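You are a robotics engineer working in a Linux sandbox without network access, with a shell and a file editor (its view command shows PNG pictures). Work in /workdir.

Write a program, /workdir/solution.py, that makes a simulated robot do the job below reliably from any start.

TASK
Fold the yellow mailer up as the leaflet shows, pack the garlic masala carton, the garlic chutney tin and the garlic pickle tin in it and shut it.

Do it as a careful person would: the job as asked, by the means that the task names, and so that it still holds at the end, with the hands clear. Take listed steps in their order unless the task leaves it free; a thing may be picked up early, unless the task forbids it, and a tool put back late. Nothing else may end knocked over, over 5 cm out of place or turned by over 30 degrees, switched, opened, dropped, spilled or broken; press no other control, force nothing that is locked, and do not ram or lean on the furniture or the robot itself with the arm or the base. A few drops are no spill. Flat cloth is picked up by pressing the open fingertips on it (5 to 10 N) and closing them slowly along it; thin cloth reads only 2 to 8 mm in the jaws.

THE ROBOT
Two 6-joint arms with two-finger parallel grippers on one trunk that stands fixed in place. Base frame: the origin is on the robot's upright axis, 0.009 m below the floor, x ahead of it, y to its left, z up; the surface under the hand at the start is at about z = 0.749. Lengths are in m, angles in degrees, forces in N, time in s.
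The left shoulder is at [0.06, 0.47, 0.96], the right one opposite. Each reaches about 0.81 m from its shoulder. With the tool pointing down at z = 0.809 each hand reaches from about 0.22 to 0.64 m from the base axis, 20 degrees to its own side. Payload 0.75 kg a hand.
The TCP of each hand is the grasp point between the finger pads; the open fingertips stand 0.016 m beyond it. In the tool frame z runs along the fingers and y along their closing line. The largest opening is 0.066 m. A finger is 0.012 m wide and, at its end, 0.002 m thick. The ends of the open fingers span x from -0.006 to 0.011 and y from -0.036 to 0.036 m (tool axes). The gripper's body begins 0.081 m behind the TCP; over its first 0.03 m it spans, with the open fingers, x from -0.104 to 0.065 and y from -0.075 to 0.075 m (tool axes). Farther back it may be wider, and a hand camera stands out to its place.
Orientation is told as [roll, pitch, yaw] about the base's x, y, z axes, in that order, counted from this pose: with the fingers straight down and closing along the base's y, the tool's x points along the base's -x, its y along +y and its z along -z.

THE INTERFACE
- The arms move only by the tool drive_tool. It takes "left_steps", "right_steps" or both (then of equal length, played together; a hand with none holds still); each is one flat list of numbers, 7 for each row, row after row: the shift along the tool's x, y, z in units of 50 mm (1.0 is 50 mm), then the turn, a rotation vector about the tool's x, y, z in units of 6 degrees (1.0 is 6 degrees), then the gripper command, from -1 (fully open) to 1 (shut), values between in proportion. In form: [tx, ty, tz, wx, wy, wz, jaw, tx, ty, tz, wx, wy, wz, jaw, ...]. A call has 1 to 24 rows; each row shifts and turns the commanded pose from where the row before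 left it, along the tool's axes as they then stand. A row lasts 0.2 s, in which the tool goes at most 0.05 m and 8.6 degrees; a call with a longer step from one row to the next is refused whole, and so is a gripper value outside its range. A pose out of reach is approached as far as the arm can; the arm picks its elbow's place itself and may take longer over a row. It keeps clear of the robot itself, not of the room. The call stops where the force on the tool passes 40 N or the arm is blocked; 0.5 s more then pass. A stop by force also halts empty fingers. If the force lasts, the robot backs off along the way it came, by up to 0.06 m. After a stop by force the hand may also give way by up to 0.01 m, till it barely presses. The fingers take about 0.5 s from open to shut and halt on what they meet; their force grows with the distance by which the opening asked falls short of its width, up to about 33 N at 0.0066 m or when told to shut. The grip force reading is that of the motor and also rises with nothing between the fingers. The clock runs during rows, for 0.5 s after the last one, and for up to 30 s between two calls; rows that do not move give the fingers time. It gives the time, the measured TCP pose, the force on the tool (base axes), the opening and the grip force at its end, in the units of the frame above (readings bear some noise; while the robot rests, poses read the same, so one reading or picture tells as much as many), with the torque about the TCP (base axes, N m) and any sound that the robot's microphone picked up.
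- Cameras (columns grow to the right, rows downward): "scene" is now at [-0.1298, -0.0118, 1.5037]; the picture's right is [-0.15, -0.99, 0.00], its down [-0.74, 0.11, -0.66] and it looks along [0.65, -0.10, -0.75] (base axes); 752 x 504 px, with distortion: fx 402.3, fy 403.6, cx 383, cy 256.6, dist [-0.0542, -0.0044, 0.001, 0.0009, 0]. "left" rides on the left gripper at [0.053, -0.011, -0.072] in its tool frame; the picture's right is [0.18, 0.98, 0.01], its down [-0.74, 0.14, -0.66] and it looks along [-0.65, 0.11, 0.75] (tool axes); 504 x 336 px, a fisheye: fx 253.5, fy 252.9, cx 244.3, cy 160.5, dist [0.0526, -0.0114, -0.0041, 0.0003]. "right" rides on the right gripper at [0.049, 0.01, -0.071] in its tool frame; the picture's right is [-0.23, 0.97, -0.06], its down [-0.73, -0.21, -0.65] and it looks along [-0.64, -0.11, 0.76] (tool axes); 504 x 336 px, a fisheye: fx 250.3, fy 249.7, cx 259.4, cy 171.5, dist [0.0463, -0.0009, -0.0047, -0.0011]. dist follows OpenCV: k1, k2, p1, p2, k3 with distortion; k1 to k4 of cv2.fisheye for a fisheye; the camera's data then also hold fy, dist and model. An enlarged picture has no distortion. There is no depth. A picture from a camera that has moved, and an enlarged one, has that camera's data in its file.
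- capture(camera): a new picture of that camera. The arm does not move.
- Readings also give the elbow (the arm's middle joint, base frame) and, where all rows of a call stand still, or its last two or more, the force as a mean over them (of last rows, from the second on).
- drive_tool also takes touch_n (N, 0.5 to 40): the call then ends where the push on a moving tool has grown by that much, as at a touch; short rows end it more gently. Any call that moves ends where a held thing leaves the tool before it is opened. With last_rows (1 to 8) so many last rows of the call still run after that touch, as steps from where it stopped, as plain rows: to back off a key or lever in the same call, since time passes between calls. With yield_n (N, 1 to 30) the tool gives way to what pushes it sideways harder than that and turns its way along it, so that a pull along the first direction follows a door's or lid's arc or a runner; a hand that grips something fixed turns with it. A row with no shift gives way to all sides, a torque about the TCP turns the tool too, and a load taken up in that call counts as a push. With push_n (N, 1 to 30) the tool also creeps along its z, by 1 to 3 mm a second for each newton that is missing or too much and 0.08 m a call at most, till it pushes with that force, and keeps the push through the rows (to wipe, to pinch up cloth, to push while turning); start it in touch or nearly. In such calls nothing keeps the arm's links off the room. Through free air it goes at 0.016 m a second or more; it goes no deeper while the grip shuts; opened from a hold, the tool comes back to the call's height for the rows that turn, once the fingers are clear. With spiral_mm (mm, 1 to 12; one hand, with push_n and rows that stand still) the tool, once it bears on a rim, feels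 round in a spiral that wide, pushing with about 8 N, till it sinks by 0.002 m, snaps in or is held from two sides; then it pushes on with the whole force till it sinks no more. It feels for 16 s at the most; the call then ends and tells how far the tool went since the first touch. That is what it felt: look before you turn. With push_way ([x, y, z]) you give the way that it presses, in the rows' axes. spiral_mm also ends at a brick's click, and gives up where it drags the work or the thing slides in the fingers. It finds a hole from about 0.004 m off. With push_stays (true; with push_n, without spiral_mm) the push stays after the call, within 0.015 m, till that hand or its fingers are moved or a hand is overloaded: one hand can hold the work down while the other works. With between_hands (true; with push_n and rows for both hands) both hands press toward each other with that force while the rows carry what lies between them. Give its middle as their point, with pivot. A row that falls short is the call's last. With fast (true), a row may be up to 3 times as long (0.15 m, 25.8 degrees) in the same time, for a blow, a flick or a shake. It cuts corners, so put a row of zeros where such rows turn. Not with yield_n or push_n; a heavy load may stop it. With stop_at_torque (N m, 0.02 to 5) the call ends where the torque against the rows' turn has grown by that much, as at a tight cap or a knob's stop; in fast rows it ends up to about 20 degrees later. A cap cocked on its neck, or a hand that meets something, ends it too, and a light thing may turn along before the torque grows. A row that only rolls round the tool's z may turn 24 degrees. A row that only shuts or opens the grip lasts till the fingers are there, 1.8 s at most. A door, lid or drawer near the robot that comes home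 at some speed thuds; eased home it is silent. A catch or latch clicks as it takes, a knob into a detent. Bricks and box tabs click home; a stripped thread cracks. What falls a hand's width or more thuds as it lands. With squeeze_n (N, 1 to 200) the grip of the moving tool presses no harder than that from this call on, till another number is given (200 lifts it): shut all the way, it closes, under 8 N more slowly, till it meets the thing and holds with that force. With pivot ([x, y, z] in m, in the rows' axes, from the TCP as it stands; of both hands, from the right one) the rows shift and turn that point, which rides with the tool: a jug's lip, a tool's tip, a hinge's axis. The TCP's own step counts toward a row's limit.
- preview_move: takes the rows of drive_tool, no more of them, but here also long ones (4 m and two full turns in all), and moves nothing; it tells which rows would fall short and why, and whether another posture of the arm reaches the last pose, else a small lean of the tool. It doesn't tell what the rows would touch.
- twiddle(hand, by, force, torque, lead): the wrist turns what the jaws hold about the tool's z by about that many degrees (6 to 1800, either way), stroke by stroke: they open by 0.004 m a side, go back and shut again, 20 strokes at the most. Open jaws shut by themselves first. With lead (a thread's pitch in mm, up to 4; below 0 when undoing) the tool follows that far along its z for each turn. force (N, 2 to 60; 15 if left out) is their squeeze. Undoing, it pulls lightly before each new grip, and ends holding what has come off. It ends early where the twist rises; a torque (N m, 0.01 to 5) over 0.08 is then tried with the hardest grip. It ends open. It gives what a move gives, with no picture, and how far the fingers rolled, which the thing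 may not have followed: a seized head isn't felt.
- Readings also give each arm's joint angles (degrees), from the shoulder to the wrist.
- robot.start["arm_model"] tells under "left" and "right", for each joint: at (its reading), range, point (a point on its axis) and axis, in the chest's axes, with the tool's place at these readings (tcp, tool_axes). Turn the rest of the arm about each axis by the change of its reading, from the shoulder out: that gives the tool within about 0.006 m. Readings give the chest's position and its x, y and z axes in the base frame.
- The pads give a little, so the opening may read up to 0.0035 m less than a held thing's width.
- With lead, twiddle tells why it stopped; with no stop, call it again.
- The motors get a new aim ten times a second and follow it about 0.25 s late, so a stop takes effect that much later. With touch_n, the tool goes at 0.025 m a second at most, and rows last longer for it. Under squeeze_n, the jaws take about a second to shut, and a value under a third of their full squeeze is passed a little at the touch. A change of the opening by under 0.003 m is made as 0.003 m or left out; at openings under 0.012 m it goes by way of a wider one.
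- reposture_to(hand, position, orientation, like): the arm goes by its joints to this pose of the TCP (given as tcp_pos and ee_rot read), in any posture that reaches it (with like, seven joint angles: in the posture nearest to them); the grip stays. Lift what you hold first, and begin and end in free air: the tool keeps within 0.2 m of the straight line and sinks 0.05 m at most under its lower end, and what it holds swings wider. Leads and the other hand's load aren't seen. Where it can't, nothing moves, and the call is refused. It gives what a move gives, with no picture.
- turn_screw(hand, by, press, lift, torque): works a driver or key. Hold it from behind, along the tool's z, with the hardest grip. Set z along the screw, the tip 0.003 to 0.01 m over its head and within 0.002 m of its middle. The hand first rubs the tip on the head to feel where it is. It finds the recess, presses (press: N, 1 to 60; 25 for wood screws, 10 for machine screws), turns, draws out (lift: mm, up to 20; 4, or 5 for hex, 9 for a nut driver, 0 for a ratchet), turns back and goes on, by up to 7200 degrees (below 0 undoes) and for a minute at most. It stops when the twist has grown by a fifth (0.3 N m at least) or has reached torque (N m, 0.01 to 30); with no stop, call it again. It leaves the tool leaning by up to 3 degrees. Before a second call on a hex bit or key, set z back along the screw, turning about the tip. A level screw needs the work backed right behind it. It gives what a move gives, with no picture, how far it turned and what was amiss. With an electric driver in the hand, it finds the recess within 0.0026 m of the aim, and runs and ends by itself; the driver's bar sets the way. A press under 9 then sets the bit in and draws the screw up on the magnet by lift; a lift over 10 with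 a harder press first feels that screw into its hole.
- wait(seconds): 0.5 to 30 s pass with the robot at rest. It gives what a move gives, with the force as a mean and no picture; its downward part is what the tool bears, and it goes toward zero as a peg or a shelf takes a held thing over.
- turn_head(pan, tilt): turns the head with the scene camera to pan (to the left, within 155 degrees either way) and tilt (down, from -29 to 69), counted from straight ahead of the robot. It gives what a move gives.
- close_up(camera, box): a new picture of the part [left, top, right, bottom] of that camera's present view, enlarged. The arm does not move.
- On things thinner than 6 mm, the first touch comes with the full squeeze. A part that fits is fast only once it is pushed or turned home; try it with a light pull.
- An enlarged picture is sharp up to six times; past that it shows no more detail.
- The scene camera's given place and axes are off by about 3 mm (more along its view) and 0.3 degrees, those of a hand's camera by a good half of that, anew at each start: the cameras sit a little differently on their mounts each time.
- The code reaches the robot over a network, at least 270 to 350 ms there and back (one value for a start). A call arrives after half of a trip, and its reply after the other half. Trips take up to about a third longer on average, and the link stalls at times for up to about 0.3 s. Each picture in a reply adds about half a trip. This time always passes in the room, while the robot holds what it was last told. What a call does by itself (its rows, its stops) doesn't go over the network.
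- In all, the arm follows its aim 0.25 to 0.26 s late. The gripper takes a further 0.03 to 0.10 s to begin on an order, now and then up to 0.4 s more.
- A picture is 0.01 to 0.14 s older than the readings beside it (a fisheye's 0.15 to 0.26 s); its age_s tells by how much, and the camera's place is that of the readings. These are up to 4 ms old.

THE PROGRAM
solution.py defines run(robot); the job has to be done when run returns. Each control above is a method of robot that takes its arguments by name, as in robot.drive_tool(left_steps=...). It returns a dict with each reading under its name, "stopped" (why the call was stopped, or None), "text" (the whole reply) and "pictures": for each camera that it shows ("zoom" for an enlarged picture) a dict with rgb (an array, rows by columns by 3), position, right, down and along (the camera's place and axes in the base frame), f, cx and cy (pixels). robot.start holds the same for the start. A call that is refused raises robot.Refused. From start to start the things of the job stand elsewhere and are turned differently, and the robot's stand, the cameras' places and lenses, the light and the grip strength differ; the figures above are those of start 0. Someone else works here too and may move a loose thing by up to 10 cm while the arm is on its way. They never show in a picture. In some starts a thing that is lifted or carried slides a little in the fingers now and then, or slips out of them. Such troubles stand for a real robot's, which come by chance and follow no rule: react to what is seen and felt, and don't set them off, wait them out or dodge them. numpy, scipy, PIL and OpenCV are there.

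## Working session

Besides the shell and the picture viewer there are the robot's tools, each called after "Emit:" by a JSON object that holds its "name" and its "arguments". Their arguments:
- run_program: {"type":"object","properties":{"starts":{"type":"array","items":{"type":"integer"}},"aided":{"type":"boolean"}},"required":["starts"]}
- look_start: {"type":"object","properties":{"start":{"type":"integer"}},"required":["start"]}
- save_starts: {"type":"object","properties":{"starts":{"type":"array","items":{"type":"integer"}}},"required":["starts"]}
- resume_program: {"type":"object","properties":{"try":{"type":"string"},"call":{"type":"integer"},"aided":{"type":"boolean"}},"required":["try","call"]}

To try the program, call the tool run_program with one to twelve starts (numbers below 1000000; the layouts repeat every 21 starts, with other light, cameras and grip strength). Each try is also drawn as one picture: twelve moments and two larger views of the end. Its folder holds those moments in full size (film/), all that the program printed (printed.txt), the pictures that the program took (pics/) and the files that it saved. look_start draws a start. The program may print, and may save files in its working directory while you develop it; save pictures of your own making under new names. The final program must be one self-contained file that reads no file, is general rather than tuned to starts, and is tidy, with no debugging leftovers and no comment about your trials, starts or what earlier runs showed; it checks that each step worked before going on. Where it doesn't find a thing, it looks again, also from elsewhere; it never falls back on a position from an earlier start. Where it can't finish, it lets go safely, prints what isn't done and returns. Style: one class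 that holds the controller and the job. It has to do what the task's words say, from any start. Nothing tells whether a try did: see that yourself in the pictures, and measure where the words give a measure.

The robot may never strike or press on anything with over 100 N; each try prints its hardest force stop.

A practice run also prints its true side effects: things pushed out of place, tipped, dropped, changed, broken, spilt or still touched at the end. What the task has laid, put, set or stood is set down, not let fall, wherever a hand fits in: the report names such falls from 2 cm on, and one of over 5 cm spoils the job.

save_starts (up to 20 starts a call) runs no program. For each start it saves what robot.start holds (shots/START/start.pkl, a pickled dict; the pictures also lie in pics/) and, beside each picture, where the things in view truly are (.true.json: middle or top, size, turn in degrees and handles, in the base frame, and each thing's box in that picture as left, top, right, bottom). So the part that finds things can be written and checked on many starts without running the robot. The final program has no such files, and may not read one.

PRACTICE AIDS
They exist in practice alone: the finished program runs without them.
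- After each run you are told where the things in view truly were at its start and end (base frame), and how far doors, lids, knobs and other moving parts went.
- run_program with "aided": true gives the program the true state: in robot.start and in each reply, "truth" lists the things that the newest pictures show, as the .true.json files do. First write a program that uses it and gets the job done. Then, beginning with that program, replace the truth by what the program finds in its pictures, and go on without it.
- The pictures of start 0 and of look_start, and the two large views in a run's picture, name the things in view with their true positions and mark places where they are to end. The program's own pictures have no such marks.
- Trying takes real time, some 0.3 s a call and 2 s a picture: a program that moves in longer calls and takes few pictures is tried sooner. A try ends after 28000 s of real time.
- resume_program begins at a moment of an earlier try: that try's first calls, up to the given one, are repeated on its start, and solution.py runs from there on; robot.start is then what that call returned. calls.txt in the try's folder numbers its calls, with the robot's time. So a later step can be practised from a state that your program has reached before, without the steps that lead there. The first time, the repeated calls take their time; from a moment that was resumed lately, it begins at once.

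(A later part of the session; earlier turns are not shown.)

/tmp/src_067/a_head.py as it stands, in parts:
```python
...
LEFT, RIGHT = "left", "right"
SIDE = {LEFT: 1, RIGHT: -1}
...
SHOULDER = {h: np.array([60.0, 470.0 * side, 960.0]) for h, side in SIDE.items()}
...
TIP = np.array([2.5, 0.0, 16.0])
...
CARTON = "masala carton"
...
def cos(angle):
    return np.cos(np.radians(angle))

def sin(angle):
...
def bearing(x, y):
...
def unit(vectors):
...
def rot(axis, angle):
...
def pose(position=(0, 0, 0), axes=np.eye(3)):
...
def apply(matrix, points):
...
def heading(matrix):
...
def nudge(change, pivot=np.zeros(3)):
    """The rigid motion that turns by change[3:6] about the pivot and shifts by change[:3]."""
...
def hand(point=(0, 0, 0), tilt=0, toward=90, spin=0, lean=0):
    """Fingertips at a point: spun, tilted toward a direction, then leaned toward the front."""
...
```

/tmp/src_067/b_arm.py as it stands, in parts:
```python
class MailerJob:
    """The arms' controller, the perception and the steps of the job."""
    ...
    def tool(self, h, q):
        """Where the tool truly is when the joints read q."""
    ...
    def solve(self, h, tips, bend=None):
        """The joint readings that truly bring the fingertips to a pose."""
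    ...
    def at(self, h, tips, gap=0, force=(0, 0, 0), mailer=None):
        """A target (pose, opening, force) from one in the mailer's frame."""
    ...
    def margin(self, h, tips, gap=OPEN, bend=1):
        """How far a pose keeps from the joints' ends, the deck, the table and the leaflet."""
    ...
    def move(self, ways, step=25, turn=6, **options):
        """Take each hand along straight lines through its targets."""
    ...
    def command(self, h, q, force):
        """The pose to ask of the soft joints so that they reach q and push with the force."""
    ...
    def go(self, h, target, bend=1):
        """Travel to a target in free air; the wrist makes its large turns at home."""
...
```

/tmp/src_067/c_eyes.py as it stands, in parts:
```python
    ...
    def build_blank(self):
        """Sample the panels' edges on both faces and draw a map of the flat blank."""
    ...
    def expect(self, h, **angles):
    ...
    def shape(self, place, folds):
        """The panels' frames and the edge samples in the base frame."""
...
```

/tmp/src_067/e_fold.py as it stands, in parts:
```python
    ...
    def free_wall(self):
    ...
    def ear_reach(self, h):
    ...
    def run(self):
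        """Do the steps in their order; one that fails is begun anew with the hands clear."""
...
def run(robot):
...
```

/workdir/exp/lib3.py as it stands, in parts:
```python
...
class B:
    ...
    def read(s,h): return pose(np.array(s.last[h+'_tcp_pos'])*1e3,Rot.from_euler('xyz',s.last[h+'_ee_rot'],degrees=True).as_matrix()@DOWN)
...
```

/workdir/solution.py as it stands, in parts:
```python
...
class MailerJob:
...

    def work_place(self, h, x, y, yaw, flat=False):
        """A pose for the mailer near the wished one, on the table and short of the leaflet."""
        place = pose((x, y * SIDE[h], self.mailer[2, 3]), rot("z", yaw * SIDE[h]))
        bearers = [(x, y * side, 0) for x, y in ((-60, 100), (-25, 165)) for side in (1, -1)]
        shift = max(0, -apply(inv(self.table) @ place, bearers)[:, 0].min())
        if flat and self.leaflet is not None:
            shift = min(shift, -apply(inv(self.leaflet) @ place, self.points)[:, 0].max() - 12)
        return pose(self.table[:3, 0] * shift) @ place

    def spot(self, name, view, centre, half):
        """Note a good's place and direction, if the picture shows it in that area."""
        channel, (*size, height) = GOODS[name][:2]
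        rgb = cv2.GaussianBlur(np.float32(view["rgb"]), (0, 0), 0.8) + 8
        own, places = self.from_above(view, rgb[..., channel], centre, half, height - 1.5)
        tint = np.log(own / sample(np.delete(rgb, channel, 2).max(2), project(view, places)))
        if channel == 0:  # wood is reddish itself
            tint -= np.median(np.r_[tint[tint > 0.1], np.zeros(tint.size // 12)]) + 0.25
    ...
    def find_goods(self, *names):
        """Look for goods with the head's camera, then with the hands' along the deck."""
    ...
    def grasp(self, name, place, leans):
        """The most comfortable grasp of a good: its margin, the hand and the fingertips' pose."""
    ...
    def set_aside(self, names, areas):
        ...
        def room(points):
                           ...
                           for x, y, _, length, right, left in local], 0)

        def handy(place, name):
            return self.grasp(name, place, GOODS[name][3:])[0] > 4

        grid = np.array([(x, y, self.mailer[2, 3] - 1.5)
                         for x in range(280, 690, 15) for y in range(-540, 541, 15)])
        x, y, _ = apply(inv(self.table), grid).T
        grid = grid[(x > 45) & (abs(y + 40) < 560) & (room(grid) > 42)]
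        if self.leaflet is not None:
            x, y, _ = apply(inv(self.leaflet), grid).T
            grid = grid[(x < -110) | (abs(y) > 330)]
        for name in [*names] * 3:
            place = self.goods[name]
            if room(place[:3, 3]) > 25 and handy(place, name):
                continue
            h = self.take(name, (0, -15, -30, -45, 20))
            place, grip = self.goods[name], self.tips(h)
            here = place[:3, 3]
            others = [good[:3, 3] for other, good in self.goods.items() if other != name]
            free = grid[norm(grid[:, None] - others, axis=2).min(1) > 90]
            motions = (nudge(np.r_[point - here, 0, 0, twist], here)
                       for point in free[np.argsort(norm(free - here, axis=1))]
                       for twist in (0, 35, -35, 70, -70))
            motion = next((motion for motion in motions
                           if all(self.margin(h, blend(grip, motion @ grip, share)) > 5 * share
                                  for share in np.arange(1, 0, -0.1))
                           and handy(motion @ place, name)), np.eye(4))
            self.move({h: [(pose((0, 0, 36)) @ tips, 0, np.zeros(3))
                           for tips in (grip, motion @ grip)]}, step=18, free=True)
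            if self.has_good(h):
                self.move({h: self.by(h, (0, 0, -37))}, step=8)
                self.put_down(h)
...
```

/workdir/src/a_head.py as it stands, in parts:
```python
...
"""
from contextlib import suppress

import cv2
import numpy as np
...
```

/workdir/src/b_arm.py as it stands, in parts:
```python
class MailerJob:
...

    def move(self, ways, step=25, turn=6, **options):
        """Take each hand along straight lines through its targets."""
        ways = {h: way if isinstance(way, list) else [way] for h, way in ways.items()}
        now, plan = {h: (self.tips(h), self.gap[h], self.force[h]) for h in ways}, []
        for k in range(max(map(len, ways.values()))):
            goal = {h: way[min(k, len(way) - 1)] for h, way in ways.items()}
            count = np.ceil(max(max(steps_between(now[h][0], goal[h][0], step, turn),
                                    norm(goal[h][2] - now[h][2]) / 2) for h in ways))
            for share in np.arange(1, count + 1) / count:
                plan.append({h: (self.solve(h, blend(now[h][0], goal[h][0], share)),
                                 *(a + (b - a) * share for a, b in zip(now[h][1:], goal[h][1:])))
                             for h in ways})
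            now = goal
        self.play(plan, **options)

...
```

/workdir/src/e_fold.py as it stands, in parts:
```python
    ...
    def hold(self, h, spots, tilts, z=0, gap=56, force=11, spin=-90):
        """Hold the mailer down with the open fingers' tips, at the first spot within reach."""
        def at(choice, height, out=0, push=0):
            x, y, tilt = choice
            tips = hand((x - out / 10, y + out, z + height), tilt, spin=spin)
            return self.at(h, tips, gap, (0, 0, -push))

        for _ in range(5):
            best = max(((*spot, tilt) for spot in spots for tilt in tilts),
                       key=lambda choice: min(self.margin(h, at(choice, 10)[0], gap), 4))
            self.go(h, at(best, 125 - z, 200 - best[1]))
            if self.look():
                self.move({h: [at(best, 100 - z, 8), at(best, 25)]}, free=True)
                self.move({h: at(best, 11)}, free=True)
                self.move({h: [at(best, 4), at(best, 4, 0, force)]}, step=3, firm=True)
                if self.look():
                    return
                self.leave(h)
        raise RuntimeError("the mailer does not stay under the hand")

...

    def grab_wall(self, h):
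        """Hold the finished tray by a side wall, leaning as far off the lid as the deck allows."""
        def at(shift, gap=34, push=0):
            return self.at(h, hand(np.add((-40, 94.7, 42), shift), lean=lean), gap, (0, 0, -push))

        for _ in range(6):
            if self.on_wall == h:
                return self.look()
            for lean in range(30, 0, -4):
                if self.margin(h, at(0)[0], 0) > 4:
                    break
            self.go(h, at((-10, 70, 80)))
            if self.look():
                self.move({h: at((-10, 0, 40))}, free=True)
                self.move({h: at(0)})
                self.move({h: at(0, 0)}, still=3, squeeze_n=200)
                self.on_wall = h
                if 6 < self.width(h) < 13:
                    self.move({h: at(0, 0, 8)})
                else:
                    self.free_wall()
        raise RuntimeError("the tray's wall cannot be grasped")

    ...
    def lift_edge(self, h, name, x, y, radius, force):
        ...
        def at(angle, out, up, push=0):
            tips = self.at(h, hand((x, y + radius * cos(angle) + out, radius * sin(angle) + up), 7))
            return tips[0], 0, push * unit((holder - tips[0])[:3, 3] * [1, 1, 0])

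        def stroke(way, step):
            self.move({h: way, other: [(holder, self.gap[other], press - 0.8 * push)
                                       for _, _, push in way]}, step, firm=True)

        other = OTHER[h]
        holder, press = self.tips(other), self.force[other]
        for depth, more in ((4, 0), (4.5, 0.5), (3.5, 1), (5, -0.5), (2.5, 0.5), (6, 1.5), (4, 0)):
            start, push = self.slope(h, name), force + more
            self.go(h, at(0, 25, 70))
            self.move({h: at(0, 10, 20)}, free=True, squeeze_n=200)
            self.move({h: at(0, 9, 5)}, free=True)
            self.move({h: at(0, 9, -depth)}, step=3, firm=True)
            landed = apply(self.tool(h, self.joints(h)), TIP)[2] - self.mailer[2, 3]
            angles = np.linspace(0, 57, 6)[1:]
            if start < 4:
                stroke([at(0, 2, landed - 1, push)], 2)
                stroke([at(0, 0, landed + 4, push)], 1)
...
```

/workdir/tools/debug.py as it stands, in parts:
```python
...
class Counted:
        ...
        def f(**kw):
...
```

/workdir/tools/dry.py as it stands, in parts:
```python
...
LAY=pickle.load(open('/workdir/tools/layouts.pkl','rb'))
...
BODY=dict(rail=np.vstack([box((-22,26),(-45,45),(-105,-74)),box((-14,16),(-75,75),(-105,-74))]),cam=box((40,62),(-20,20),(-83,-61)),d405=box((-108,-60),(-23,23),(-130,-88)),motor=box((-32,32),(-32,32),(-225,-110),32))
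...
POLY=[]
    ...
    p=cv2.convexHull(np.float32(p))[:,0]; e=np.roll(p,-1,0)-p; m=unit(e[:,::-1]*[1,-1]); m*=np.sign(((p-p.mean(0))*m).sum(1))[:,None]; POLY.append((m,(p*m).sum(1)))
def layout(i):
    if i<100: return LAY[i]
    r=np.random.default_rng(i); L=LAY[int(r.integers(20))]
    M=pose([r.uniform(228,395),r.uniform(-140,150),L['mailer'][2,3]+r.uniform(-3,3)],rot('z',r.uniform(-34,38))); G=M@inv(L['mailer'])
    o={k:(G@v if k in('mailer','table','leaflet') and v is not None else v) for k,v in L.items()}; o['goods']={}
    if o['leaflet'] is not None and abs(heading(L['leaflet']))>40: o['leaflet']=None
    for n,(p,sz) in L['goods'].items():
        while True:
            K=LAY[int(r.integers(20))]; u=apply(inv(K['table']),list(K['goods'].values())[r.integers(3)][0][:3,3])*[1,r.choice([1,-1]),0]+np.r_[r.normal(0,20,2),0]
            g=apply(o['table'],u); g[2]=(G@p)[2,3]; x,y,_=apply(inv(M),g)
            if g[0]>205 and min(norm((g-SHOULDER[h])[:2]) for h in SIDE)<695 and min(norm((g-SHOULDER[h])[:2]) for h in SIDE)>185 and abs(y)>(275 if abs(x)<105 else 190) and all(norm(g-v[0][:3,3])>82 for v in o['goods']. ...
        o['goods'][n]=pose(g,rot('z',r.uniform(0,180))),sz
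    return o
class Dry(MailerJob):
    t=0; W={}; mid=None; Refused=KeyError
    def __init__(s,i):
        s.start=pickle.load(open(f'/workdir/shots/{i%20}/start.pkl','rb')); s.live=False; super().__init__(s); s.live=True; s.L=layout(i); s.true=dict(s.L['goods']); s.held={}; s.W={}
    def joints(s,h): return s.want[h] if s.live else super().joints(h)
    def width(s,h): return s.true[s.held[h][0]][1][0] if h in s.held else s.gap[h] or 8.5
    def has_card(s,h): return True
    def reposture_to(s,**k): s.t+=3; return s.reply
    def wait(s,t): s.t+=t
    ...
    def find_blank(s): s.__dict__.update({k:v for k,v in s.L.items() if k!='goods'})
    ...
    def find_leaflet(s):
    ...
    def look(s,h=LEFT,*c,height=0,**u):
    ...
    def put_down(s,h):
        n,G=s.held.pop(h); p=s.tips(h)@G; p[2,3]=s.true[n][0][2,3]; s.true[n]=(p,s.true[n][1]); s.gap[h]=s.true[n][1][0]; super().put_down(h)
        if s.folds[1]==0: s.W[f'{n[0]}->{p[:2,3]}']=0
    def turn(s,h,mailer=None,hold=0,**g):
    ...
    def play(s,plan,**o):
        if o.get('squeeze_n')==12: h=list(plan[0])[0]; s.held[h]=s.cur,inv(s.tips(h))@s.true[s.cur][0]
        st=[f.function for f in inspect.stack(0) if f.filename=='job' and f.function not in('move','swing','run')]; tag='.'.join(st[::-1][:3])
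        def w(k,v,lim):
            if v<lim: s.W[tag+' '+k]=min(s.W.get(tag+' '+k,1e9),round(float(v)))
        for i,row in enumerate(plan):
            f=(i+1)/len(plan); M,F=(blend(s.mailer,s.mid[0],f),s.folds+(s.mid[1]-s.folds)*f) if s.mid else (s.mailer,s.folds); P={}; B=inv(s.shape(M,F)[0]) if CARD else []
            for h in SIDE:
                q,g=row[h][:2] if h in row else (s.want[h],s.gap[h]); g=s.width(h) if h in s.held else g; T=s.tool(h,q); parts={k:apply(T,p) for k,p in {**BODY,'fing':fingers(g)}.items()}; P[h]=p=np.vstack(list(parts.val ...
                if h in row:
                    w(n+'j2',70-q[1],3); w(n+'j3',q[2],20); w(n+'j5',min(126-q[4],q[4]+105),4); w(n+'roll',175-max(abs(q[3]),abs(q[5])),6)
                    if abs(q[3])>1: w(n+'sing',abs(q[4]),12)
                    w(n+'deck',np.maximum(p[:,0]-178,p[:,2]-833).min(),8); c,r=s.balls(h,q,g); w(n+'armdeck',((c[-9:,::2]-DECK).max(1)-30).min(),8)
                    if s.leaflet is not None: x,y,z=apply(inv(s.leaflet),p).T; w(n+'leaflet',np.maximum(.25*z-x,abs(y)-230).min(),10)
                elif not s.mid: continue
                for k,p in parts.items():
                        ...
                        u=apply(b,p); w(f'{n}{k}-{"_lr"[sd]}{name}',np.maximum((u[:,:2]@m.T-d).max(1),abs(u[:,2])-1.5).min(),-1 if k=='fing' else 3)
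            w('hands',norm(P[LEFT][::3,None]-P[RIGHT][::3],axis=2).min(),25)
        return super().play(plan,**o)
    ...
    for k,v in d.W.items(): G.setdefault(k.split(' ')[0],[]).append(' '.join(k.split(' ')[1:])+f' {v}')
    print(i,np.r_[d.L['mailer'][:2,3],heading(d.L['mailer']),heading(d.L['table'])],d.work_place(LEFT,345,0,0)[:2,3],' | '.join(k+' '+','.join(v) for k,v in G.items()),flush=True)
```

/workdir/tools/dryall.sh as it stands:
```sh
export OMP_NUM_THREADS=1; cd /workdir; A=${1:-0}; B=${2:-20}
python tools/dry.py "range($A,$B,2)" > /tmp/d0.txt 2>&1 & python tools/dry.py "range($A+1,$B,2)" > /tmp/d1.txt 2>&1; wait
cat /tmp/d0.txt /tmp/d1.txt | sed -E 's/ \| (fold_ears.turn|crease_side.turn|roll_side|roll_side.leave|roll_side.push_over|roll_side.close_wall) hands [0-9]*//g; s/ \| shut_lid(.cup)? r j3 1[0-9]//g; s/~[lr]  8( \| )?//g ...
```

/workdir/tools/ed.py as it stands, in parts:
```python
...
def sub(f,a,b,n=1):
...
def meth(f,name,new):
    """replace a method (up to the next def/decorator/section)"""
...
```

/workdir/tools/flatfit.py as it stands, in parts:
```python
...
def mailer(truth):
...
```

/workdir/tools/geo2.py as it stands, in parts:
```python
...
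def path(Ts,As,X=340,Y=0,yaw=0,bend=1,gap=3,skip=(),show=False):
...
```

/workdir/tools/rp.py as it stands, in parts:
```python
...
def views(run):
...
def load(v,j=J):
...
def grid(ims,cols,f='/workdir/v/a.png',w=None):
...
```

```bash
cd /workdir && export OMP_NUM_THREADS=1 && cat > /tmp/reach.py <<'E'
import sys; sys.argv=['x','[]']
exec(open('tools/dry.py').read())
d=Dry(3); d.mailer[2,3]=742
def far(f):
    ok=[r for r in range(400,800,4) if f(r)]
    return max(ok) if ok else 0
def place(r,yaw=0): return pose(np.r_[SHOULDER[LEFT][:2],0]+rot('z',-25)@[r,0,740.5],rot('z',yaw-25))
for spin in (0,180):
  print('tip reach',spin,[(l,far(lambda r:d.margin(LEFT,place(r)@hand((0,0,9),lean=l,spin=spin),36)>-2)) for l in (0,20,30,40,45,50,55,60,65,70)])
print('top',[(l,far(lambda r:d.margin(LEFT,place(r)@hand((0,0,21),lean=l),36)>-2)) for l in (40,45,50,55,60,65,70)])
for yaw in range(0,180,15): print(yaw,far(lambda r:d.grasp(CARTON,place(r,yaw),(0,-15,-30,-45,20))[0]>=1),end='; ')
print('tin',far(lambda r:d.grasp('pickle tin',place(r,0),(0,-15,-30,-45,20))[0]>=1))
E
python /tmp/reach.py
```

```text
tip reach 0 [(0, 596), (20, 672), (30, 700), (40, 728), (45, 736), (50, 744), (55, 752), (60, 0), (65, 0), (70, 0)]
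tip reach 180 [(0, 0), (20, 0), (30, 0), (40, 0), (45, 0), (50, 0), (55, 0), (60, 0), (65, 0), (70, 0)]
top [(40, 732), (45, 740), (50, 752), (55, 756), (60, 0), (65, 0), (70, 0)]
0 732; 15 724; 30 704; 45 676; 60 636; 75 608; 90 596; 105 608; 120 636; 135 676; 150 704; 165 724; tin 732
```

```bash
cd /workdir && export OMP_NUM_THREADS=1 && grep -l 'rake' runs/0[56]*/log.txt; for f in $(grep -l 'rake' runs/0[56]*/log.txt); do grep -B1 -h 'rake' $f | cut -c1-170; done; cat tools/ed.py; python - <<'E'
s=open('tools/dry.py').read()
a=s.index("def layout(i):"); b=s.index("class Dry(")
s=s[:a]+'''def layout(i):
    if i<100: return LAY[i]
    r=np.random.default_rng(i); R=rot('z',np.clip(r.normal(3,16),-35,35)); z=r.uniform(732,752)
    while True:
        M=pose(R@[r.uniform(235,400),r.uniform(-150,120),z],R@rot('z',np.clip(r.normal(0,13),-28,28)))
        if M[0,3]>230 and abs(M[1,3])<150 and abs(heading(M))<40: break
    sq=pose(M[:3,3],R); d=MailerJob.__new__(MailerJob); d.build_blank(); b=apply(inv(sq)@M,d.points); u=R.T@M[:3,3]
    o=dict(mailer=M,table=sq@pose((b[:,0].min(),0,0)),leaflet=pose(R@[max(620,u[0]+r.uniform(335,400)),u[1]+r.uniform(-80,80),z],R),goods={})
    for n,(p,sz) in LAY[int(r.integers(20))]['goods'].items():
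        while True:
            g=R@[r.uniform(u[0]-90,640),r.uniform(-480,480),z-1.5]; x,y,_=apply(inv(M),g); far=min(norm((g-SHOULDER[h])[:2]) for h in SIDE)
            if g[0]>205 and 185<far<695 and abs(y)>(275 if abs(x)<105 else 190) and all(norm(g-v[0][:3,3])>82 for v in o['goods'].values()) and apply(inv(o['leaflet']),g)[0]<-60: break
        o['goods'][n]=pose(g,rot('z',r.uniform(0,180))),sz
    return o
'''+s[b:]
s=s.replace("w(n+'sing',abs(q[4]),12)","w(n+'sing',abs(q[4]),7)").replace("axis=2).min(),25)","axis=2).min(),18)")
s=s.replace("s.W[f'{n[0]}->{p[:2,3]}']=0","pass")
open('tools/dry.py','w').write(s)
E
```

```text
runs/050_start8/log.txt
runs/051_start8/log.txt
runs/060_start29/log.txt
75 114s spot make_room:5.clear_table:38.find_goods:3 pickle tin (array([443.7, 406.5,  90. ]), False) true [445. 407. 743. 134.   0.]
77 122s    > make_room:5.clear_table:21.take:5.rake:8.go:14 r w36.0 off[ 0.   9.5 -1.3] 
78   !! make_room:5.clear_table:21.take:5.rake:9 None None clock: 126.5
79 128s    > make_room:5.clear_table:21.take:5.rake:9 r w36.0 off[-0.6  0.4  6.8] 
80 131s    > make_room:5.clear_table:21.take:5.rake:10.home:1 r w36.0 off[-4.9 -1.2  4.4] 
81 131s spot make_room:5.clear_table:21.take:5.rake:11.find_goods:3 masala carton (array([ 572.4, -181.2,  146.3]), True) true [ 573. -183.  742.  -34.    0.]
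75 114s spot make_room:5.clear_table:38.find_goods:3 pickle tin [447. 407.  90.] true [447. 406. 743. 135.   0.]
78   !! make_room:5.clear_table:21.take:5.rake:9 None None clock: 125.0
81 132s spot make_room:5.clear_table:21.take:5.rake:11.find_goods:3 masala carton [ 574. -183.  138.] true [ 575. -185.  742.  -39.    0.]
77 119s spot make_room:5.set_aside:39.find_goods:4 pickle tin [442. 407.   0.] true [445. 411. 743. 135.   0.]
83 141s spot make_room:5.set_aside:21.take:5.rake:10.find_goods:4 masala carton [ 576. -182.  146.] true [ 574. -181.  742.  -34.    0.]
import re
def sub(f,a,b,n=1):
    p=f'/workdir/src/{f}.py' if '/' not in f else f; s=open(p).read(); assert s.count(a)>=1 and (n==0 or s.count(a)==n),(f,a,s.count(a)); open(p,'w').write(s.replace(a,b))
def meth(f,name,new):
    """replace a method (up to the next def/decorator/section)"""
    p=f'/workdir/src/{f}.py'; s=open(p).read(); m=re.search(rf'^    def {name}\(.*?(?=^    def |^    @|^    # ---|^def |\Z)',s,re.S|re.M); assert m,name
    open(p,'w').write(s[:m.start()]+(new.strip('\n')+'\n\n' if new.strip() else '')+s[m.end():])
```

```bash
cd /workdir && export OMP_NUM_THREADS=1 && python - <<'E'
import sys; sys.path.insert(0,'tools')
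from ed import *
meth('d_goods','rake','''
    def rake(self, h, name):
        """Draw a good that is too far off to be grasped toward the arm's shoulder."""
        place = self.goods[name][:3, 3]
        outward = pose(place, rot("z", bearing(*(place - SHOULDER[h])[:2])))
        for beyond, low, lean in ((62, 9, 50), (52, 9, 54), (38, 12, 54), (20, 14, 54)):
            way = [(outward @ hand((beyond - x, 0, z), lean=lean), 36, np.zeros(3))
                   for x, z in ((42, 100), (0, 45), (0, low), (82, low), (72, low), (72, 100))]
            if self.margin(h, way[2][0], 36) > -2:
                self.go(h, way[0])
                self.move({h: way[1:]}, step=12)
                return self.find_goods(name)
        raise RuntimeError(f"the {name} is out of reach")
''')
E
time bash tools/dryall.sh 100 160 | grep -v '\[345 0.\] *$'
```

```text
102 [377 16 5 13.] [345 0.] raise_wall.pinch.go l roll 2 | raise_wall.pinch l roll 2 | raise_wall.turn l roll 4
108 [310 71 36 35.] [346 0.] 
110 [352 29 -10 7.] [345 0.] raise_wall.pinch.go r roll 3 | raise_wall.pinch r roll 3 | raise_wall.turn r roll 4
112 [324 -30 -16 -18.] [345 0.] pack.take r deck 4
116 [403 55 -9 -7.] [345 0.] raise_wall.pinch.go r roll 5 | raise_wall.pinch r roll 6
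118 [ 271 -118 -1 -6.] [345 0.] raise_wall.pinch r rail masa 0
124 [396 39 9 -2.] [345 0.] raise_wall.pinch.go l roll 3 | raise_wall.pinch l roll 4 | raise_wall.turn l roll 5
132 [344 134 22 7.] [345 0.] RAKE masala carton 0 | make_room.set_aside.take r j2 0,r roll -5,r sing 2
138 [ 315 -111 -19 -24.] [345 0.] raise_wall.turn l rail masa 5 | fold_ears.pinch l cam masa 5 | fold_ears.turn l cam masa 5,l fing masa 4 | fold_ears.hold l fing masa 4 | fold_ears.leave l fing masa 6
150 [368 -34 -6 4.] [345 0.] raise_wall.pinch.go r roll 5 | raise_wall.pinch r roll 6
158 [369 100 12 35.] [372 19.] fold_ears.turn r j2 -11,r j3 11,r j5 -4
103 [261 22 13 21.] [345 0.] make_room.set_aside.take r j2 2
113 [330 97 35 29.] [346 0.] fold_ears.turn r j2 2
117 [337 -35 -0 3.] [345 0.] make_room.set_aside l roll 6 | make_room.set_aside.put_down l roll 6
123 [382 15 -6 -13.] [345 0.] raise_wall.pinch.go r roll -2 | raise_wall.pinch r roll -1 | raise_wall.turn r roll 1
125 [ 285 -144 -33 -35.] [363 -13.] fold_ears.pinch l cam masa 5 | fold_ears.turn l j2 -7,l j5 -1
133 [280 -93 -0 -19.] [345 0.] raise_wall.lift_edge l fing masa -8 | raise_wall.lift_edge.stroke l fing masa -9 | raise_wall.pinch l fing masa -7 | crease_side.lift_edge l fing masa -1 | crease_side.lift_edge.stroke l fing masa 1 | crease_side.pinch l fing masa -3
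139 [256 10 -39 -11.] [345 0.] raise_wall.lift_edge r deck -19 | raise_wall.lift_edge.stroke r deck -18
Trouble with setting the goods aside: the masala carton is out of reach.
145 [295 -4 -11 -20.] [345 0.] RAKE masala carton 0 | make_room.set_aside.take l j2 0,l roll -5,l sing 1
153 [412 39 34 26.] [381 18.] raise_wall.turn l roll 6 | fold_ears.turn r j2 -11,r j3 11,r j5 -4
159 [ 282 -112 5 -8.] [345 0.] raise_wall.pinch l fing chut -7,l rail chut -6 | raise_wall.turn l rail chut 3 | crease_side.pinch l rail chut -2
real	3m21.586s
user	6m28.190s
sys	0m11.245s
```

```bash
cd /workdir && export OMP_NUM_THREADS=1 && cat > /tmp/d2.py <<'E'
import sys; I=eval(sys.argv[1]); sys.argv=['x','[]']
exec(open('tools/dry.py').read())
class D(Dry):
    def steps(s): return super().steps()[:1]
    def show(s,t): print('  ',t,*[np.r_[p[:2,3],heading(p),min(norm((p[:3,3]-SHOULDER[h])[:2]) for h in SIDE)] for p,_ in s.true.values()])
    def put_down(s,h): super().put_down(h); s.show('put')
    def rake(s,h,n): s.show('rake'); super().rake(h,n)
for i in I:
    d=D(i); L=d.L; print(i,L['mailer'][:3,3],round(heading(L['mailer'])),'table',L['table'][:2,3],round(heading(L['table'])),'leaf',L['leaflet'][:2,3],[n[0] for n in d.true]); d.show('start'); d.run()
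E
python /tmp/d2.py "[133,159,118,138,145,132]"
```

```text
133 [280. -93. 742.] 0 table [135. -42.] -19 leaf [ 627. -160.] ['p', 'c', 'm']
   start [ 432. -416.   19.  376.] [590. 203. 133. 593.] [388. 270. 169. 384.]
   put [ 432. -416.   19.  376.] [610. 285. 133. 580.] [388. 270. 169. 384.]
   put [ 432. -416.   19.  376.] [610. 285. 133. 580.] [388. 270. 169. 384.]
   put [ 432. -416.   19.  376.] [610. 285. 133. 580.] [388. 270. 169. 384.]
   put [ 432. -416.   19.  376.] [610. 285. 133. 580.] [388. 270. 169. 384.]
159 [ 282. -112.  744.] 5 table [139. -92.] -8 leaf [649. -82.] ['p', 'c', 'm']
   start [576. 350. 128. 530.] [310. 333. 138. 285.] [378. 418.  56. 323.]
   put [576. 350. 128. 530.] [310. 333. 138. 285.] [378. 418.  56. 323.]
   put [576. 350. 128. 530.] [310. 333. 138. 285.] [378. 418.  56. 323.]
   put [576. 350. 128. 530.] [310. 333. 138. 285.] [378. 418.  56. 323.]
   put [576. 350. 128. 530.] [310. 333. 138. 285.] [378. 418.  56. 323.]
   put [576. 350. 128. 530.] [310. 333. 138. 285.] [378. 418.  56. 323.]
   put [576. 350. 128. 530.] [310. 333. 138. 285.] [378. 418.  56. 323.]
118 [ 271. -118.  751.] -1 table [ 140. -106.] -6 leaf [ 611. -124.] ['p', 'c', 'm']
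   start [420. 323.  13. 389.] [565. 118.  77. 616.] [ 400. -395.  111.  348.]
   put [535. 375.  13. 484.] [565. 118.  77. 616.] [ 400. -395.  111.  348.]
   put [535. 375.  13. 484.] [610. 285.  77. 580.] [ 400. -395.  111.  348.]
138 [ 315. -111.  748.] -19 table [194. -58.] -24 leaf [ 636. -225.] ['p', 'c', 'm']
   start [ 235. -596.  169.  216.] [552. 131.  34. 597.] [411. 184.  86. 453.]
   put [ 235. -596.  169.  216.] [610. 285.  34. 580.] [411. 184.  86. 453.]
   put [ 235. -596.  169.  216.] [610. 285.  34. 580.] [411. 184.  86. 453.]
   put [ 235. -596.  169.  216.] [610. 285.  34. 580.] [411. 184.  86. 453.]
   put [ 235. -596.  169.  216.] [610. 285.  34. 580.] [411. 184.  86. 453.]
145 [295.  -4. 737.] -11 table [166.  42.] -20 leaf [ 624. -159.] ['p', 'c', 'm']
   start [ 347. -437.  121.  289.] [645. 123. 151. 680.] [693. 230.  75. 677.]
   put [ 347. -437.  121.  289.] [610. 285. 151. 580.] [693. 230.  75. 677.]
   rake [ 347. -437.  121.  289.] [610. 285. 151. 580.] [693. 230.  75. 677.]
   rake [ 347. -437.  121.  289.] [610. 285. 151. 580.] [628. 255.  75. 607.]
Trouble with setting the goods aside: the masala carton is out of reach.
   put [ 347. -437.  121.  289.] [610. 285. 151. 580.] [565. 375.  75. 514.]
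132 [344. 134. 748.] 22 table [198. 115.] 7 leaf [714. 188.] ['p', 'c', 'm']
   start [ 650. -118.  178.  687.] [285. 473.   1. 225.] [568. -16.  91. 681.]
   put [ 655. -285.  178.  623.] [285. 473.   1. 225.] [568. -16.  91. 681.]
   rake [ 655. -285.  178.  623.] [285. 473.   1. 225.] [568. -16.  91. 681.]
   put [ 655. -285.  178.  623.] [285. 473.   1. 225.] [ 565. -360.   91.  517.]
```

```bash
cd /workdir && export OMP_NUM_THREADS=1 && grep -h -o 'look [a-z_]*:[0-9]*.relocate:17' runs/06[018]*/log.txt | sort | uniq -c; grep -c 'pinch [a-z]* wing' runs/06[018]*/log.txt | grep -v ':2'; python - <<'E'
import sys; sys.path.insert(0,'tools')
from ed import *
meth('d_goods','rake','''
    def rake(self, h, name):
        """Draw a good that is too far off to be grasped toward the arm's shoulder."""
        place = self.goods[name][:3, 3]
        outward = pose(place, rot("z", bearing(*(place - SHOULDER[h])[:2])))
        for (beyond, low), lean in product(((62, 9), (52, 9), (38, 12), (20, 14)), (51, 55, 46)):
            way = [(outward @ hand((beyond - x, 0, z), lean=lean - z / 8), 36, np.zeros(3))
                   for x, z in ((42, 100), (0, 45), (0, low), (82, low), (72, low), (72, 100))]
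            if min(self.margin(h, tips, gap) for tips, gap, _ in way) > -2:
                self.go(h, way[0])
                self.move({h: way[1:]}, step=12)
                return self.find_goods(name)
        raise RuntimeError(f"the {name} is out of reach")
''')
sub('a_head','from contextlib import suppress\n','from contextlib import suppress\nfrom itertools import product\n')
meth('d_goods','work_place','''
    def work_place(self, h, x, y, yaw, flat=False):
        """A pose for the mailer near the wished one, on the table and short of the leaflet.

        It gives way to the table's edge along a circle round the hand's shoulder.
        """
        place = pose((x, y * SIDE[h], self.mailer[2, 3]), rot("z", yaw * SIDE[h]))
        bearers = [(x, y * side, 0) for x, y in ((-60, 100), (-25, 165)) for side in (1, -1)]
        over = max(0, -apply(inv(self.table) @ place, bearers)[:, 0].min())
        inward, around = self.table[:3, 0], rot("z", 25 * SIDE[h])[:, 0]
        place = pose(around * over / max(around @ inward, 0.5)) @ place
        if flat and self.leaflet is not None:
            over = max(0, apply(inv(self.leaflet) @ place, self.points)[:, 0].max() + 12)
            place = pose(-inward * over) @ place
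        return place
''')
sub('d_goods','''        grid = grid[(x > 45) & (abs(y + 40) < 560) & (room(grid) > 42)]
''','''        grid = grid[(x > 45) & (abs(y + 40) < 560) & (room(grid) > -20)]
''')
sub('d_goods','''            motions = (nudge(np.r_[point - here, 0, 0, twist], here)
                       for point in free[np.argsort(norm(free - here, axis=1))]
                       for twist in (0, 35, -35, 70, -70))
''','''            effort = norm(free - here, axis=1) + 20 * np.maximum(42 - room(free), 0)
            motions = (nudge(np.r_[point - here, 0, 0, twist], here)
                       for point in free[np.argsort(effort)] for twist in (0, 35, -35, 70, -70))
''')
E
cat > /tmp/d3.py <<'E'
import sys; sys.argv=['x','[]']
exec(open('tools/dry.py').read())
for i in [*range(20),139,123,102]:
    d=Dry(i); d.find_blank(); d.find_leaflet()
    print(i,*[f'{h[0]} {d.ear_reach(h):.0f}/{d.margin(h,d.at(h,hand((88,160,-3),7))[0],0):.0f}' for h in SIDE],end=' ; ')
E
python /tmp/d3.py; echo; python /tmp/d2.py "[133,159,145,132]"; python tools/dry.py "[0,5,153,158,125,133,159,145,132]" | cut -c1-400
```

```text
     46 look fold_wing:1.relocate:17
      4 look pack:2.relocate:17
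runs/060_start23/log.txt:0
runs/061_start33/log.txt:1
0 l -12/-9 r 21/6 ; 1 l 9/6 r 14/6 ; 2 l 25/6 r 16/6 ; 3 l 13/6 r 8/6 ; 4 l 32/6 r -14/5 ; 5 l -14/3 r 31/6 ; 6 l 20/6 r -13/6 ; 7 l 23/6 r 4/6 ; 8 l 28/6 r -14/6 ; 9 l 30/6 r -12/-9 ; 10 l 21/6 r 12/6 ; 11 l 37/6 r -13/-10 ; 12 l 8/6 r 24/6 ; 13 l 32/6 r 6/6 ; 14 l 32/6 r -14/6 ; 15 l 10/6 r 12/6 ; 16 l 30/6 r -13/6 ; 17 l 33/6 r 13/6 ; 18 l 20/6 r 12/6 ; 19 l 7/6 r 13/6 ; 139 l -13/6 r 24/-19 ; 123 l 1/6 r 6/6 ; 102 l 9/6 r -1/6 ; 
133 [280. -93. 742.] 0 table [135. -42.] -19 leaf [ 627. -160.] ['p', 'c', 'm']
   start [ 432. -416.   19.  376.] [590. 203. 133. 593.] [388. 270. 169. 384.]
   put [ 432. -416.   19.  376.] [610. 285. 133. 580.] [388. 270. 169. 384.]
   put [ 432. -416.   19.  376.] [610. 285. 133. 580.] [ 550.  360. -156.  502.]
159 [ 282. -112.  744.] 5 table [139. -92.] -8 leaf [649. -82.] ['p', 'c', 'm']
   start [576. 350. 128. 530.] [310. 333. 138. 285.] [378. 418.  56. 323.]
   put [576. 350. 128. 530.] [475. 375. 138. 426.] [378. 418.  56. 323.]
   put [576. 350. 128. 530.] [475. 375. 138. 426.] [580. 255.  56. 563.]
   put [576. 350. 128. 530.] [475. 375. 138. 426.] [580. 255.  56. 563.]
   put [576. 350. 128. 530.] [475. 375. 138. 426.] [580. 255.  56. 563.]
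   put [576. 350. 128. 530.] [475. 375. 138. 426.] [580. 255.  56. 563.]
   put [576. 350. 128. 530.] [475. 375. 138. 426.] [580. 255.  56. 563.]
145 [295.  -4. 737.] -11 table [166.  42.] -20 leaf [ 624. -159.] ['p', 'c', 'm']
   start [ 347. -437.  121.  289.] [645. 123. 151. 680.] [693. 230.  75. 677.]
   put [ 347. -437.  121.  289.] [610. 285. 151. 580.] [693. 230.  75. 677.]
   rake [ 347. -437.  121.  289.] [610. 285. 151. 580.] [693. 230.  75. 677.]
Trouble with setting the goods aside: the masala carton is out of reach.
   rake [ 347. -437.  121.  289.] [610. 285. 151. 580.] [628. 255.  75. 607.]
Trouble with setting the goods aside: the masala carton is out of reach.
   put [ 347. -437.  121.  289.] [610. 285. 151. 580.] [565. 375.  75. 514.]
132 [344. 134. 748.] 22 table [198. 115.] 7 leaf [714. 188.] ['p', 'c', 'm']
   start [ 650. -118.  178.  687.] [285. 473.   1. 225.] [568. -16.  91. 681.]
   put [ 655. -285.  178.  623.] [285. 473.   1. 225.] [568. -16.  91. 681.]
   rake [ 655. -285.  178.  623.] [285. 473.   1. 225.] [568. -16.  91. 681.]
Trouble with setting the goods aside: the masala carton is out of reach.
   put [ 655. -285.  178.  623.] [285. 473.   1. 225.] [ 565. -360.   91.  517.]
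0 [ 385. -123.  -14.   -9.] [347.   1.] ~l  8 | ~r  8
5 [ 323. -105.  -18.  -31.] [345.   0.] ~l  8 | ~r  8 | raise_wall.pinch r rail masa 4
153 [412.  39.  34.  26.] [382.  17.] ~l  8 | ~r  8 | raise_wall.turn l roll 6
158 [369. 100.  12.  35.] [376.  14.] ~l  8 | ~r  8
125 [ 285. -144.  -33.  -35.] [386.  19.] ~l  8 | ~r  8
133 [280. -93.  -0. -19.] [345.   0.] ~l  8 | ~r  8
159 [ 282. -112.    5.   -8.] [345.   0.] ~l  8 | ~r  8 | raise_wall.turn l d405 chut 4
Trouble with setting the goods aside: the masala carton is out of reach.
Trouble with setting the goods aside: the masala carton is out of reach.
145 [295.  -4. -11. -20.] [345.   0.] ~l  8 | ~r  8 | RAKE masala carton 0
Trouble with setting the goods aside: the masala carton is out of reach.
132 [344. 134.  22.   7.] [345.   0.] ~l  8 | ~r  8 | RAKE masala carton 0
```

```bash
cd /workdir && export OMP_NUM_THREADS=1 && cat > /tmp/reach.py <<'E'
import sys; sys.argv=['x','[]']
exec(open('tools/dry.py').read())
d=Dry(3); d.mailer[2,3]=735
def place(r,yaw=0): return pose(np.r_[SHOULDER[LEFT][:2],0]+rot('z',-25)@[r,0,733.5],rot('z',yaw-25))
for r,z in ((590,9),(600,100),(670,9),(670,45),(670,100),(700,100),(720,9),(720,45),(740,9),(740,45)):
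  print(r,z,*[f'| {l}: {d.solve(LEFT,place(r)@hand((0,0,z),lean=l),1)[[1,2,4]]} {d.margin(LEFT,place(r)@hand((0,0,z),lean=l),36):.0f}' for l in (38,45,50,55)])
d=Dry(145); d.find_blank(); print(apply(inv(d.leaflet),[693,230,737]))
d=Dry(132); d.find_blank(); print(apply(inv(d.leaflet),[568,-16,737]))
E
python /tmp/reach.py
```

```text
590 9 | 38: [45. 92.  5.] -7 | 45: [45. 97.  7.] -5 | 50: [ 45. 100.  15.] -5 | 55: [ 46. 102.  24.] -5
600 100 | 38: [35. 89. 18.] 6 | 45: [34. 95.  6.] -6 | 50: [34. 99.  3.] -9 | 55: [ 34. 102.  11.] -5
670 9 | 38: [57. 65. 20.] 8 | 45: [56. 72.  7.] -5 | 50: [55. 76.  1.] -11 | 55: [56. 79. 10.] -5
670 45 | 38: [53. 65. 24.] 12 | 45: [51. 73. 11.] -1 | 50: [51. 77.  2.] -10 | 55: [51. 81.  7.] -5
670 100 | 38: [48. 65. 30.] 18 | 45: [45. 73. 17.] 5 | 50: [44. 78.  8.] -4 | 55: [44. 82.  1.] -11
700 100 | 38: [55. 50. 37.] 15 | 45: [51. 61. 23.] 11 | 50: [50. 67. 14.] 2 | 55: [49. 71.  5.] -7
720 9 | 38: [71. 37. 35.] -1 | 45: [66. 49. 19.] 4 | 50: [65. 55. 10.] -2 | 55: [64. 60.  1.] -11
720 45 | 38: [66. 38. 37.] 4 | 45: [62. 51. 22.] 8 | 50: [60. 57. 13.] 1 | 55: [60. 62.  4.] -8
740 9 | 38: [83. 11. 48.] -13 | 45: [73. 35. 27.] -3 | 50: [70. 44. 16.] -0 | 55: [69. 50.  6.] -6
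740 45 | 38: [80. 11. 51.] -10 | 45: [68. 38. 29.] 2 | 50: [66. 46. 18.] 4 | 55: [64. 52.  9.] -3
[-67. 390.  -0.]
[-171. -183.  -11.]
```

```bash
cd /workdir && export OMP_NUM_THREADS=1 && python - <<'E'
import sys; sys.path.insert(0,'tools')
from ed import *
meth('d_goods','rake','''
    def rake(self, h, name):
        """Draw a good that is too far off to be grasped toward the arm's shoulder."""
        def at(x, z):
            return max((outward @ hand((x, 0, z), lean=lean) for lean in range(20, 56)),
                       key=lambda tips: min(self.margin(h, tips, 36), 8)), 36, np.zeros(3)

        place = self.goods[name][:3, 3]
        outward = pose(place, rot("z", bearing(*(place - SHOULDER[h])[:2])))
        for x, z in ((62, 9), (52, 9), (38, 12), (20, 14)):
            if self.margin(h, at(x, z)[0], 36) > -1:
                self.go(h, at(x - 42, 100))
                self.move({h: [at(x, 45), *(at(x - back, z) for back in (0, 30, 60, 90, 80)),
                               at(x - 80, 100)]}, step=12)
                return self.find_goods(name)
        raise RuntimeError(f"the {name} is out of reach")
''')
sub('a_head','from itertools import product\n','')
sub('d_goods','''        for name in [*names] * 3:
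            place = self.goods[name]
            if room(place[:3, 3]) > 25 and handy(place, name):
''','''        for name, least in ((name, least) for least in (25, 25, -10) for name in names):
            place = self.goods[name]
            if room(place[:3, 3]) > least and handy(place, name):
''')
E
python tools/dry.py "[8,145,132]" | cut -c1-400; sed -n '/def grab_wall/,/def free_wall/p' src/e_fold.py >/dev/null; cat > /tmp/gw.py <<'E'
import sys; sys.argv=['x','[]','card']
exec(open('tools/dry.py').read())
d=Dry(3); d.find_blank(); d.find_leaflet()
for h in SIDE: d.expect(h,outer=90, top=90, inner=90, back=89, front=89, back_ear=90, front_ear=90)
for z in (732,745):
 for x,yaw in ((310,0),(322,3),(322,-4),(335,0),(362,14)):
  d.mailer=pose([x,0,z],rot('z',yaw)); o=[]
  for lean in (30,26,22,18,14,10,6):
    T=d.at(RIGHT,hand((-40,94.7,42),lean=lean))[0]; q=d.solve(RIGHT,T,1); d.want[RIGHT]=q
    C=d.command(RIGHT,q,np.array([0,0,-8.]))@pose(TIP)
    B=inv(d.shape(d.mailer,d.folds)[0]); Tt=d.tool(RIGHT,q); p=apply(Tt,np.vstack(list(BODY.values())))
    c=min(np.maximum((apply(b,p)[:,:2]@m.T-dd).max(1),abs(apply(b,p)[:,2])-1.5).min() for b,(m,dd) in zip(B,POLY))
    o.append(f'{lean}:{d.margin(RIGHT,T,0):.0f}/{d.margin(RIGHT,C,0):.0f}/c{c:.0f}')
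  print(z,x,yaw,*o)
E
python /tmp/gw.py
```

```text
8 [343.  29.  26.  37.] [345.   0.] ~l  8 | ~r  8 | RAKE masala carton 0
145 [295.  -4. -11. -20.] [345.   0.] ~l  8 | ~r  8 | RAKE masala carton 0 | make_room.set_aside.take l j2 1
132 [344. 134.  22.   7.] [345.   0.] ~l  8 | ~r  8 | RAKE masala carton 0 | make_room.set_aside.take r j2 1
732 310 0 30:-14/-19/c45 26:-10/-15/c43 22:-6/-10/c39 18:-1/-5/c30 14:4/1/c21 10:9/7/c12 6:15/13/c4
732 322 3 30:3/-2/c45 26:7/3/c43 22:11/7/c39 18:16/13/c30 14:21/18/c21 10:26/24/c12 6:32/30/c4
732 322 -4 30:-8/-14/c45 26:-4/-9/c43 22:-0/-4/c39 18:4/1/c30 14:9/7/c21 10:15/13/c12 6:20/19/c4
732 335 0 30:11/6/c45 26:15/10/c43 22:19/15/c39 18:24/20/c30 14:29/26/c21 10:32/32/c12 6:34/34/c4
732 362 14 30:16/16/c45 26:17/17/c43 22:20/20/c39 18:23/23/c30 14:26/26/c21 10:30/31/c12 6:35/35/c4
745 310 0 30:-14/-15/c45 26:-8/-8/c43 22:-3/-3/c39 18:3/3/c30 14:8/8/c21 10:12/13/c12 6:16/17/c4
745 322 3 30:3/-2/c45 26:7/2/c43 22:11/7/c39 18:16/12/c30 14:21/18/c21 10:26/24/c12 6:32/30/c4
745 322 -4 30:-8/-14/c45 26:-4/-8/c43 22:-0/-3/c39 18:4/3/c30 14:9/8/c21 10:15/13/c12 6:20/19/c4
745 335 0 30:11/6/c45 26:15/10/c43 22:19/15/c39 18:24/20/c30 14:29/26/c21 10:34/32/c12 6:36/36/c4
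745 362 14 30:17/17/c45 26:19/19/c43 22:21/21/c39 18:24/25/c30 14:28/28/c21 10:32/32/c12 6:37/37/c4
```

```bash
cd /workdir && export OMP_NUM_THREADS=1 && python - <<'E'
import sys; sys.path.insert(0,'tools')
from ed import *
sub('b_arm','''    def move(self, ways,''','''    def easiest(self, h, options, target, enough=4):
        """The first option whose target keeps enough margin, or else the one that keeps most."""
        return max(options, key=lambda option: min(self.margin(h, *target(option)[:2]), enough))

    def move(self, ways,''')
sub('d_goods','''            return max((outward @ hand((x, 0, z), lean=lean) for lean in range(20, 56)),
                       key=lambda tips: min(self.margin(h, tips, 36), 8)), 36, np.zeros(3)
''','''            targets = [(outward @ hand((x, 0, z), lean=lean), 36, np.zeros(3))
                       for lean in range(20, 56)]
            return self.easiest(h, targets, lambda target: target, 8)
''')
sub('e_fold','''            best = max(((*spot, tilt) for spot in spots for tilt in tilts),
                       key=lambda choice: min(self.margin(h, at(choice, 10)[0], gap), 4))
''','''            best = self.easiest(h, [(*spot, tilt) for spot in spots for tilt in tilts],
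                                lambda choice: at(choice, 10))
''')
meth('e_fold','grab_wall','''
    def grab_wall(self, h):
        """Hold the finished tray by a side wall, leaning as far off the lid as the deck allows."""
        def at(lean, shift=0, gap=0, push=0):
            return self.at(h, hand(np.add((-40, 94.7, 42), shift), lean=lean), gap, (0, 0, -push))

        for _ in range(6):
            if self.on_wall == h:
                return self.look()
            best = self.easiest(h, range(30, 9, -4), at, 14)
            self.go(h, at(best, (-10, 70, 80), 34))
            if self.look():
                self.move({h: at(best, (-10, 0, 40), 34)}, free=True)
                self.move({h: at(best, gap=34)})
                self.move({h: at(best)}, still=3, squeeze_n=200)
                self.on_wall = h
                if 6 < self.width(h) < 13:
                    self.move({h: at(best, push=8)})
                else:
                    self.free_wall()
        raise RuntimeError("the tray's wall cannot be grasped")
''')
sub('e_fold','''            tips = self.at(h, hand((x, y + radius * cos(angle) + out, radius * sin(angle) + up), 7))
            return tips[0], 0, push * unit((holder - tips[0])[:3, 3] * [1, 1, 0])
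''','''            point = x, y + radius * cos(angle) + out, radius * sin(angle) + up
            tips = self.at(h, hand(point, 7, lean=best))[0]
            return tips, 0, push * unit((holder - tips)[:3, 3] * [1, 1, 0])
''')
sub('e_fold','''        holder, press = self.tips(other), self.force[other]
''','''        holder, press = self.tips(other), self.force[other]
        best = self.easiest(h, (0, -8, -16, -24),
                            lambda lean: self.at(h, hand((x, y + radius + 25, 5), 7, lean=lean)), 8)
''')
E
python tools/dry.py "[139,13,14,17]" | cut -c1-300
cat > /tmp/dist.py <<'E'
import glob,pickle,numpy as np
for f in sorted(glob.glob('runs/06[018]_*/views.pkl'))+sorted(glob.glob('runs/05[013]_*/views.pkl')):
    V=[]
    with open(f,'rb') as g:
        try:
            while True: V.append(pickle.load(g))
        except EOFError: pass
    last={}; o=[]
    for v in V:
        for t in v['truth'] or []:
            n=t['name']
            if n.startswith('garlic') or n=='yellow mailer':
                c=np.array(t['centre'])*1e3; w=v['where']
                if n in last and np.linalg.norm(c-last[n][0])>22:
                    if n=='yellow mailer' and not (w.count('.')==1 and w.startswith('raise_wall')) and 'relocate' not in w and 'shut_lid' not in w or n!='yellow mailer' and 'take' in w and 'find_goods' not in w: o.append(f'{n[7:11]} {np.linalg.norm(c-last[n][0]):.0f} @{w[:40]}')
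                last[n]=c,w
    if o: print(f[5:16],o)
E
python /tmp/dist.py
```

```text
139 [256.  10. -39. -11.] [345.   0.] ~l  8 | ~r  8 | raise_wall.lift_edge r deck 8
13 [237.  34.  22.  17.] [345.   0.] ~l  8 | ~r  8
14 [276.  27.  30.   3.] [345.   0.] ~l  8 | ~r  8 | make_room.set_aside r roll 5 | make_room.set_aside.put_down r roll 5
17 [249.  -1.  18.  15.] [345.   0.] ~l  8 | ~r  8
060_start23 ['masa 78 @make_room:5.set_aside:21.take:11']
061_start26 ['chut 61 @make_room:5.set_aside:21.take:11']
061_start33 ['mail 28 @roll_side:30.look:11', 'mail 44 @roll_side:30.look:11']
061_start35 ['mail 30 @raise_wall:13.lift_edge:32.look:11', 'mail 25 @raise_wall:13.lift_edge:32.look:11', 'pick 79 @pack:7.take:11']
068_start54 ['masa 62 @pack:7.take:11']
051_start0/ ['mail 37 @pack:15.look:11', 'mail 173 @pack:27.look:11']
053_start11 ['chut 94 @make_room:5.set_aside:21.take:11']
```

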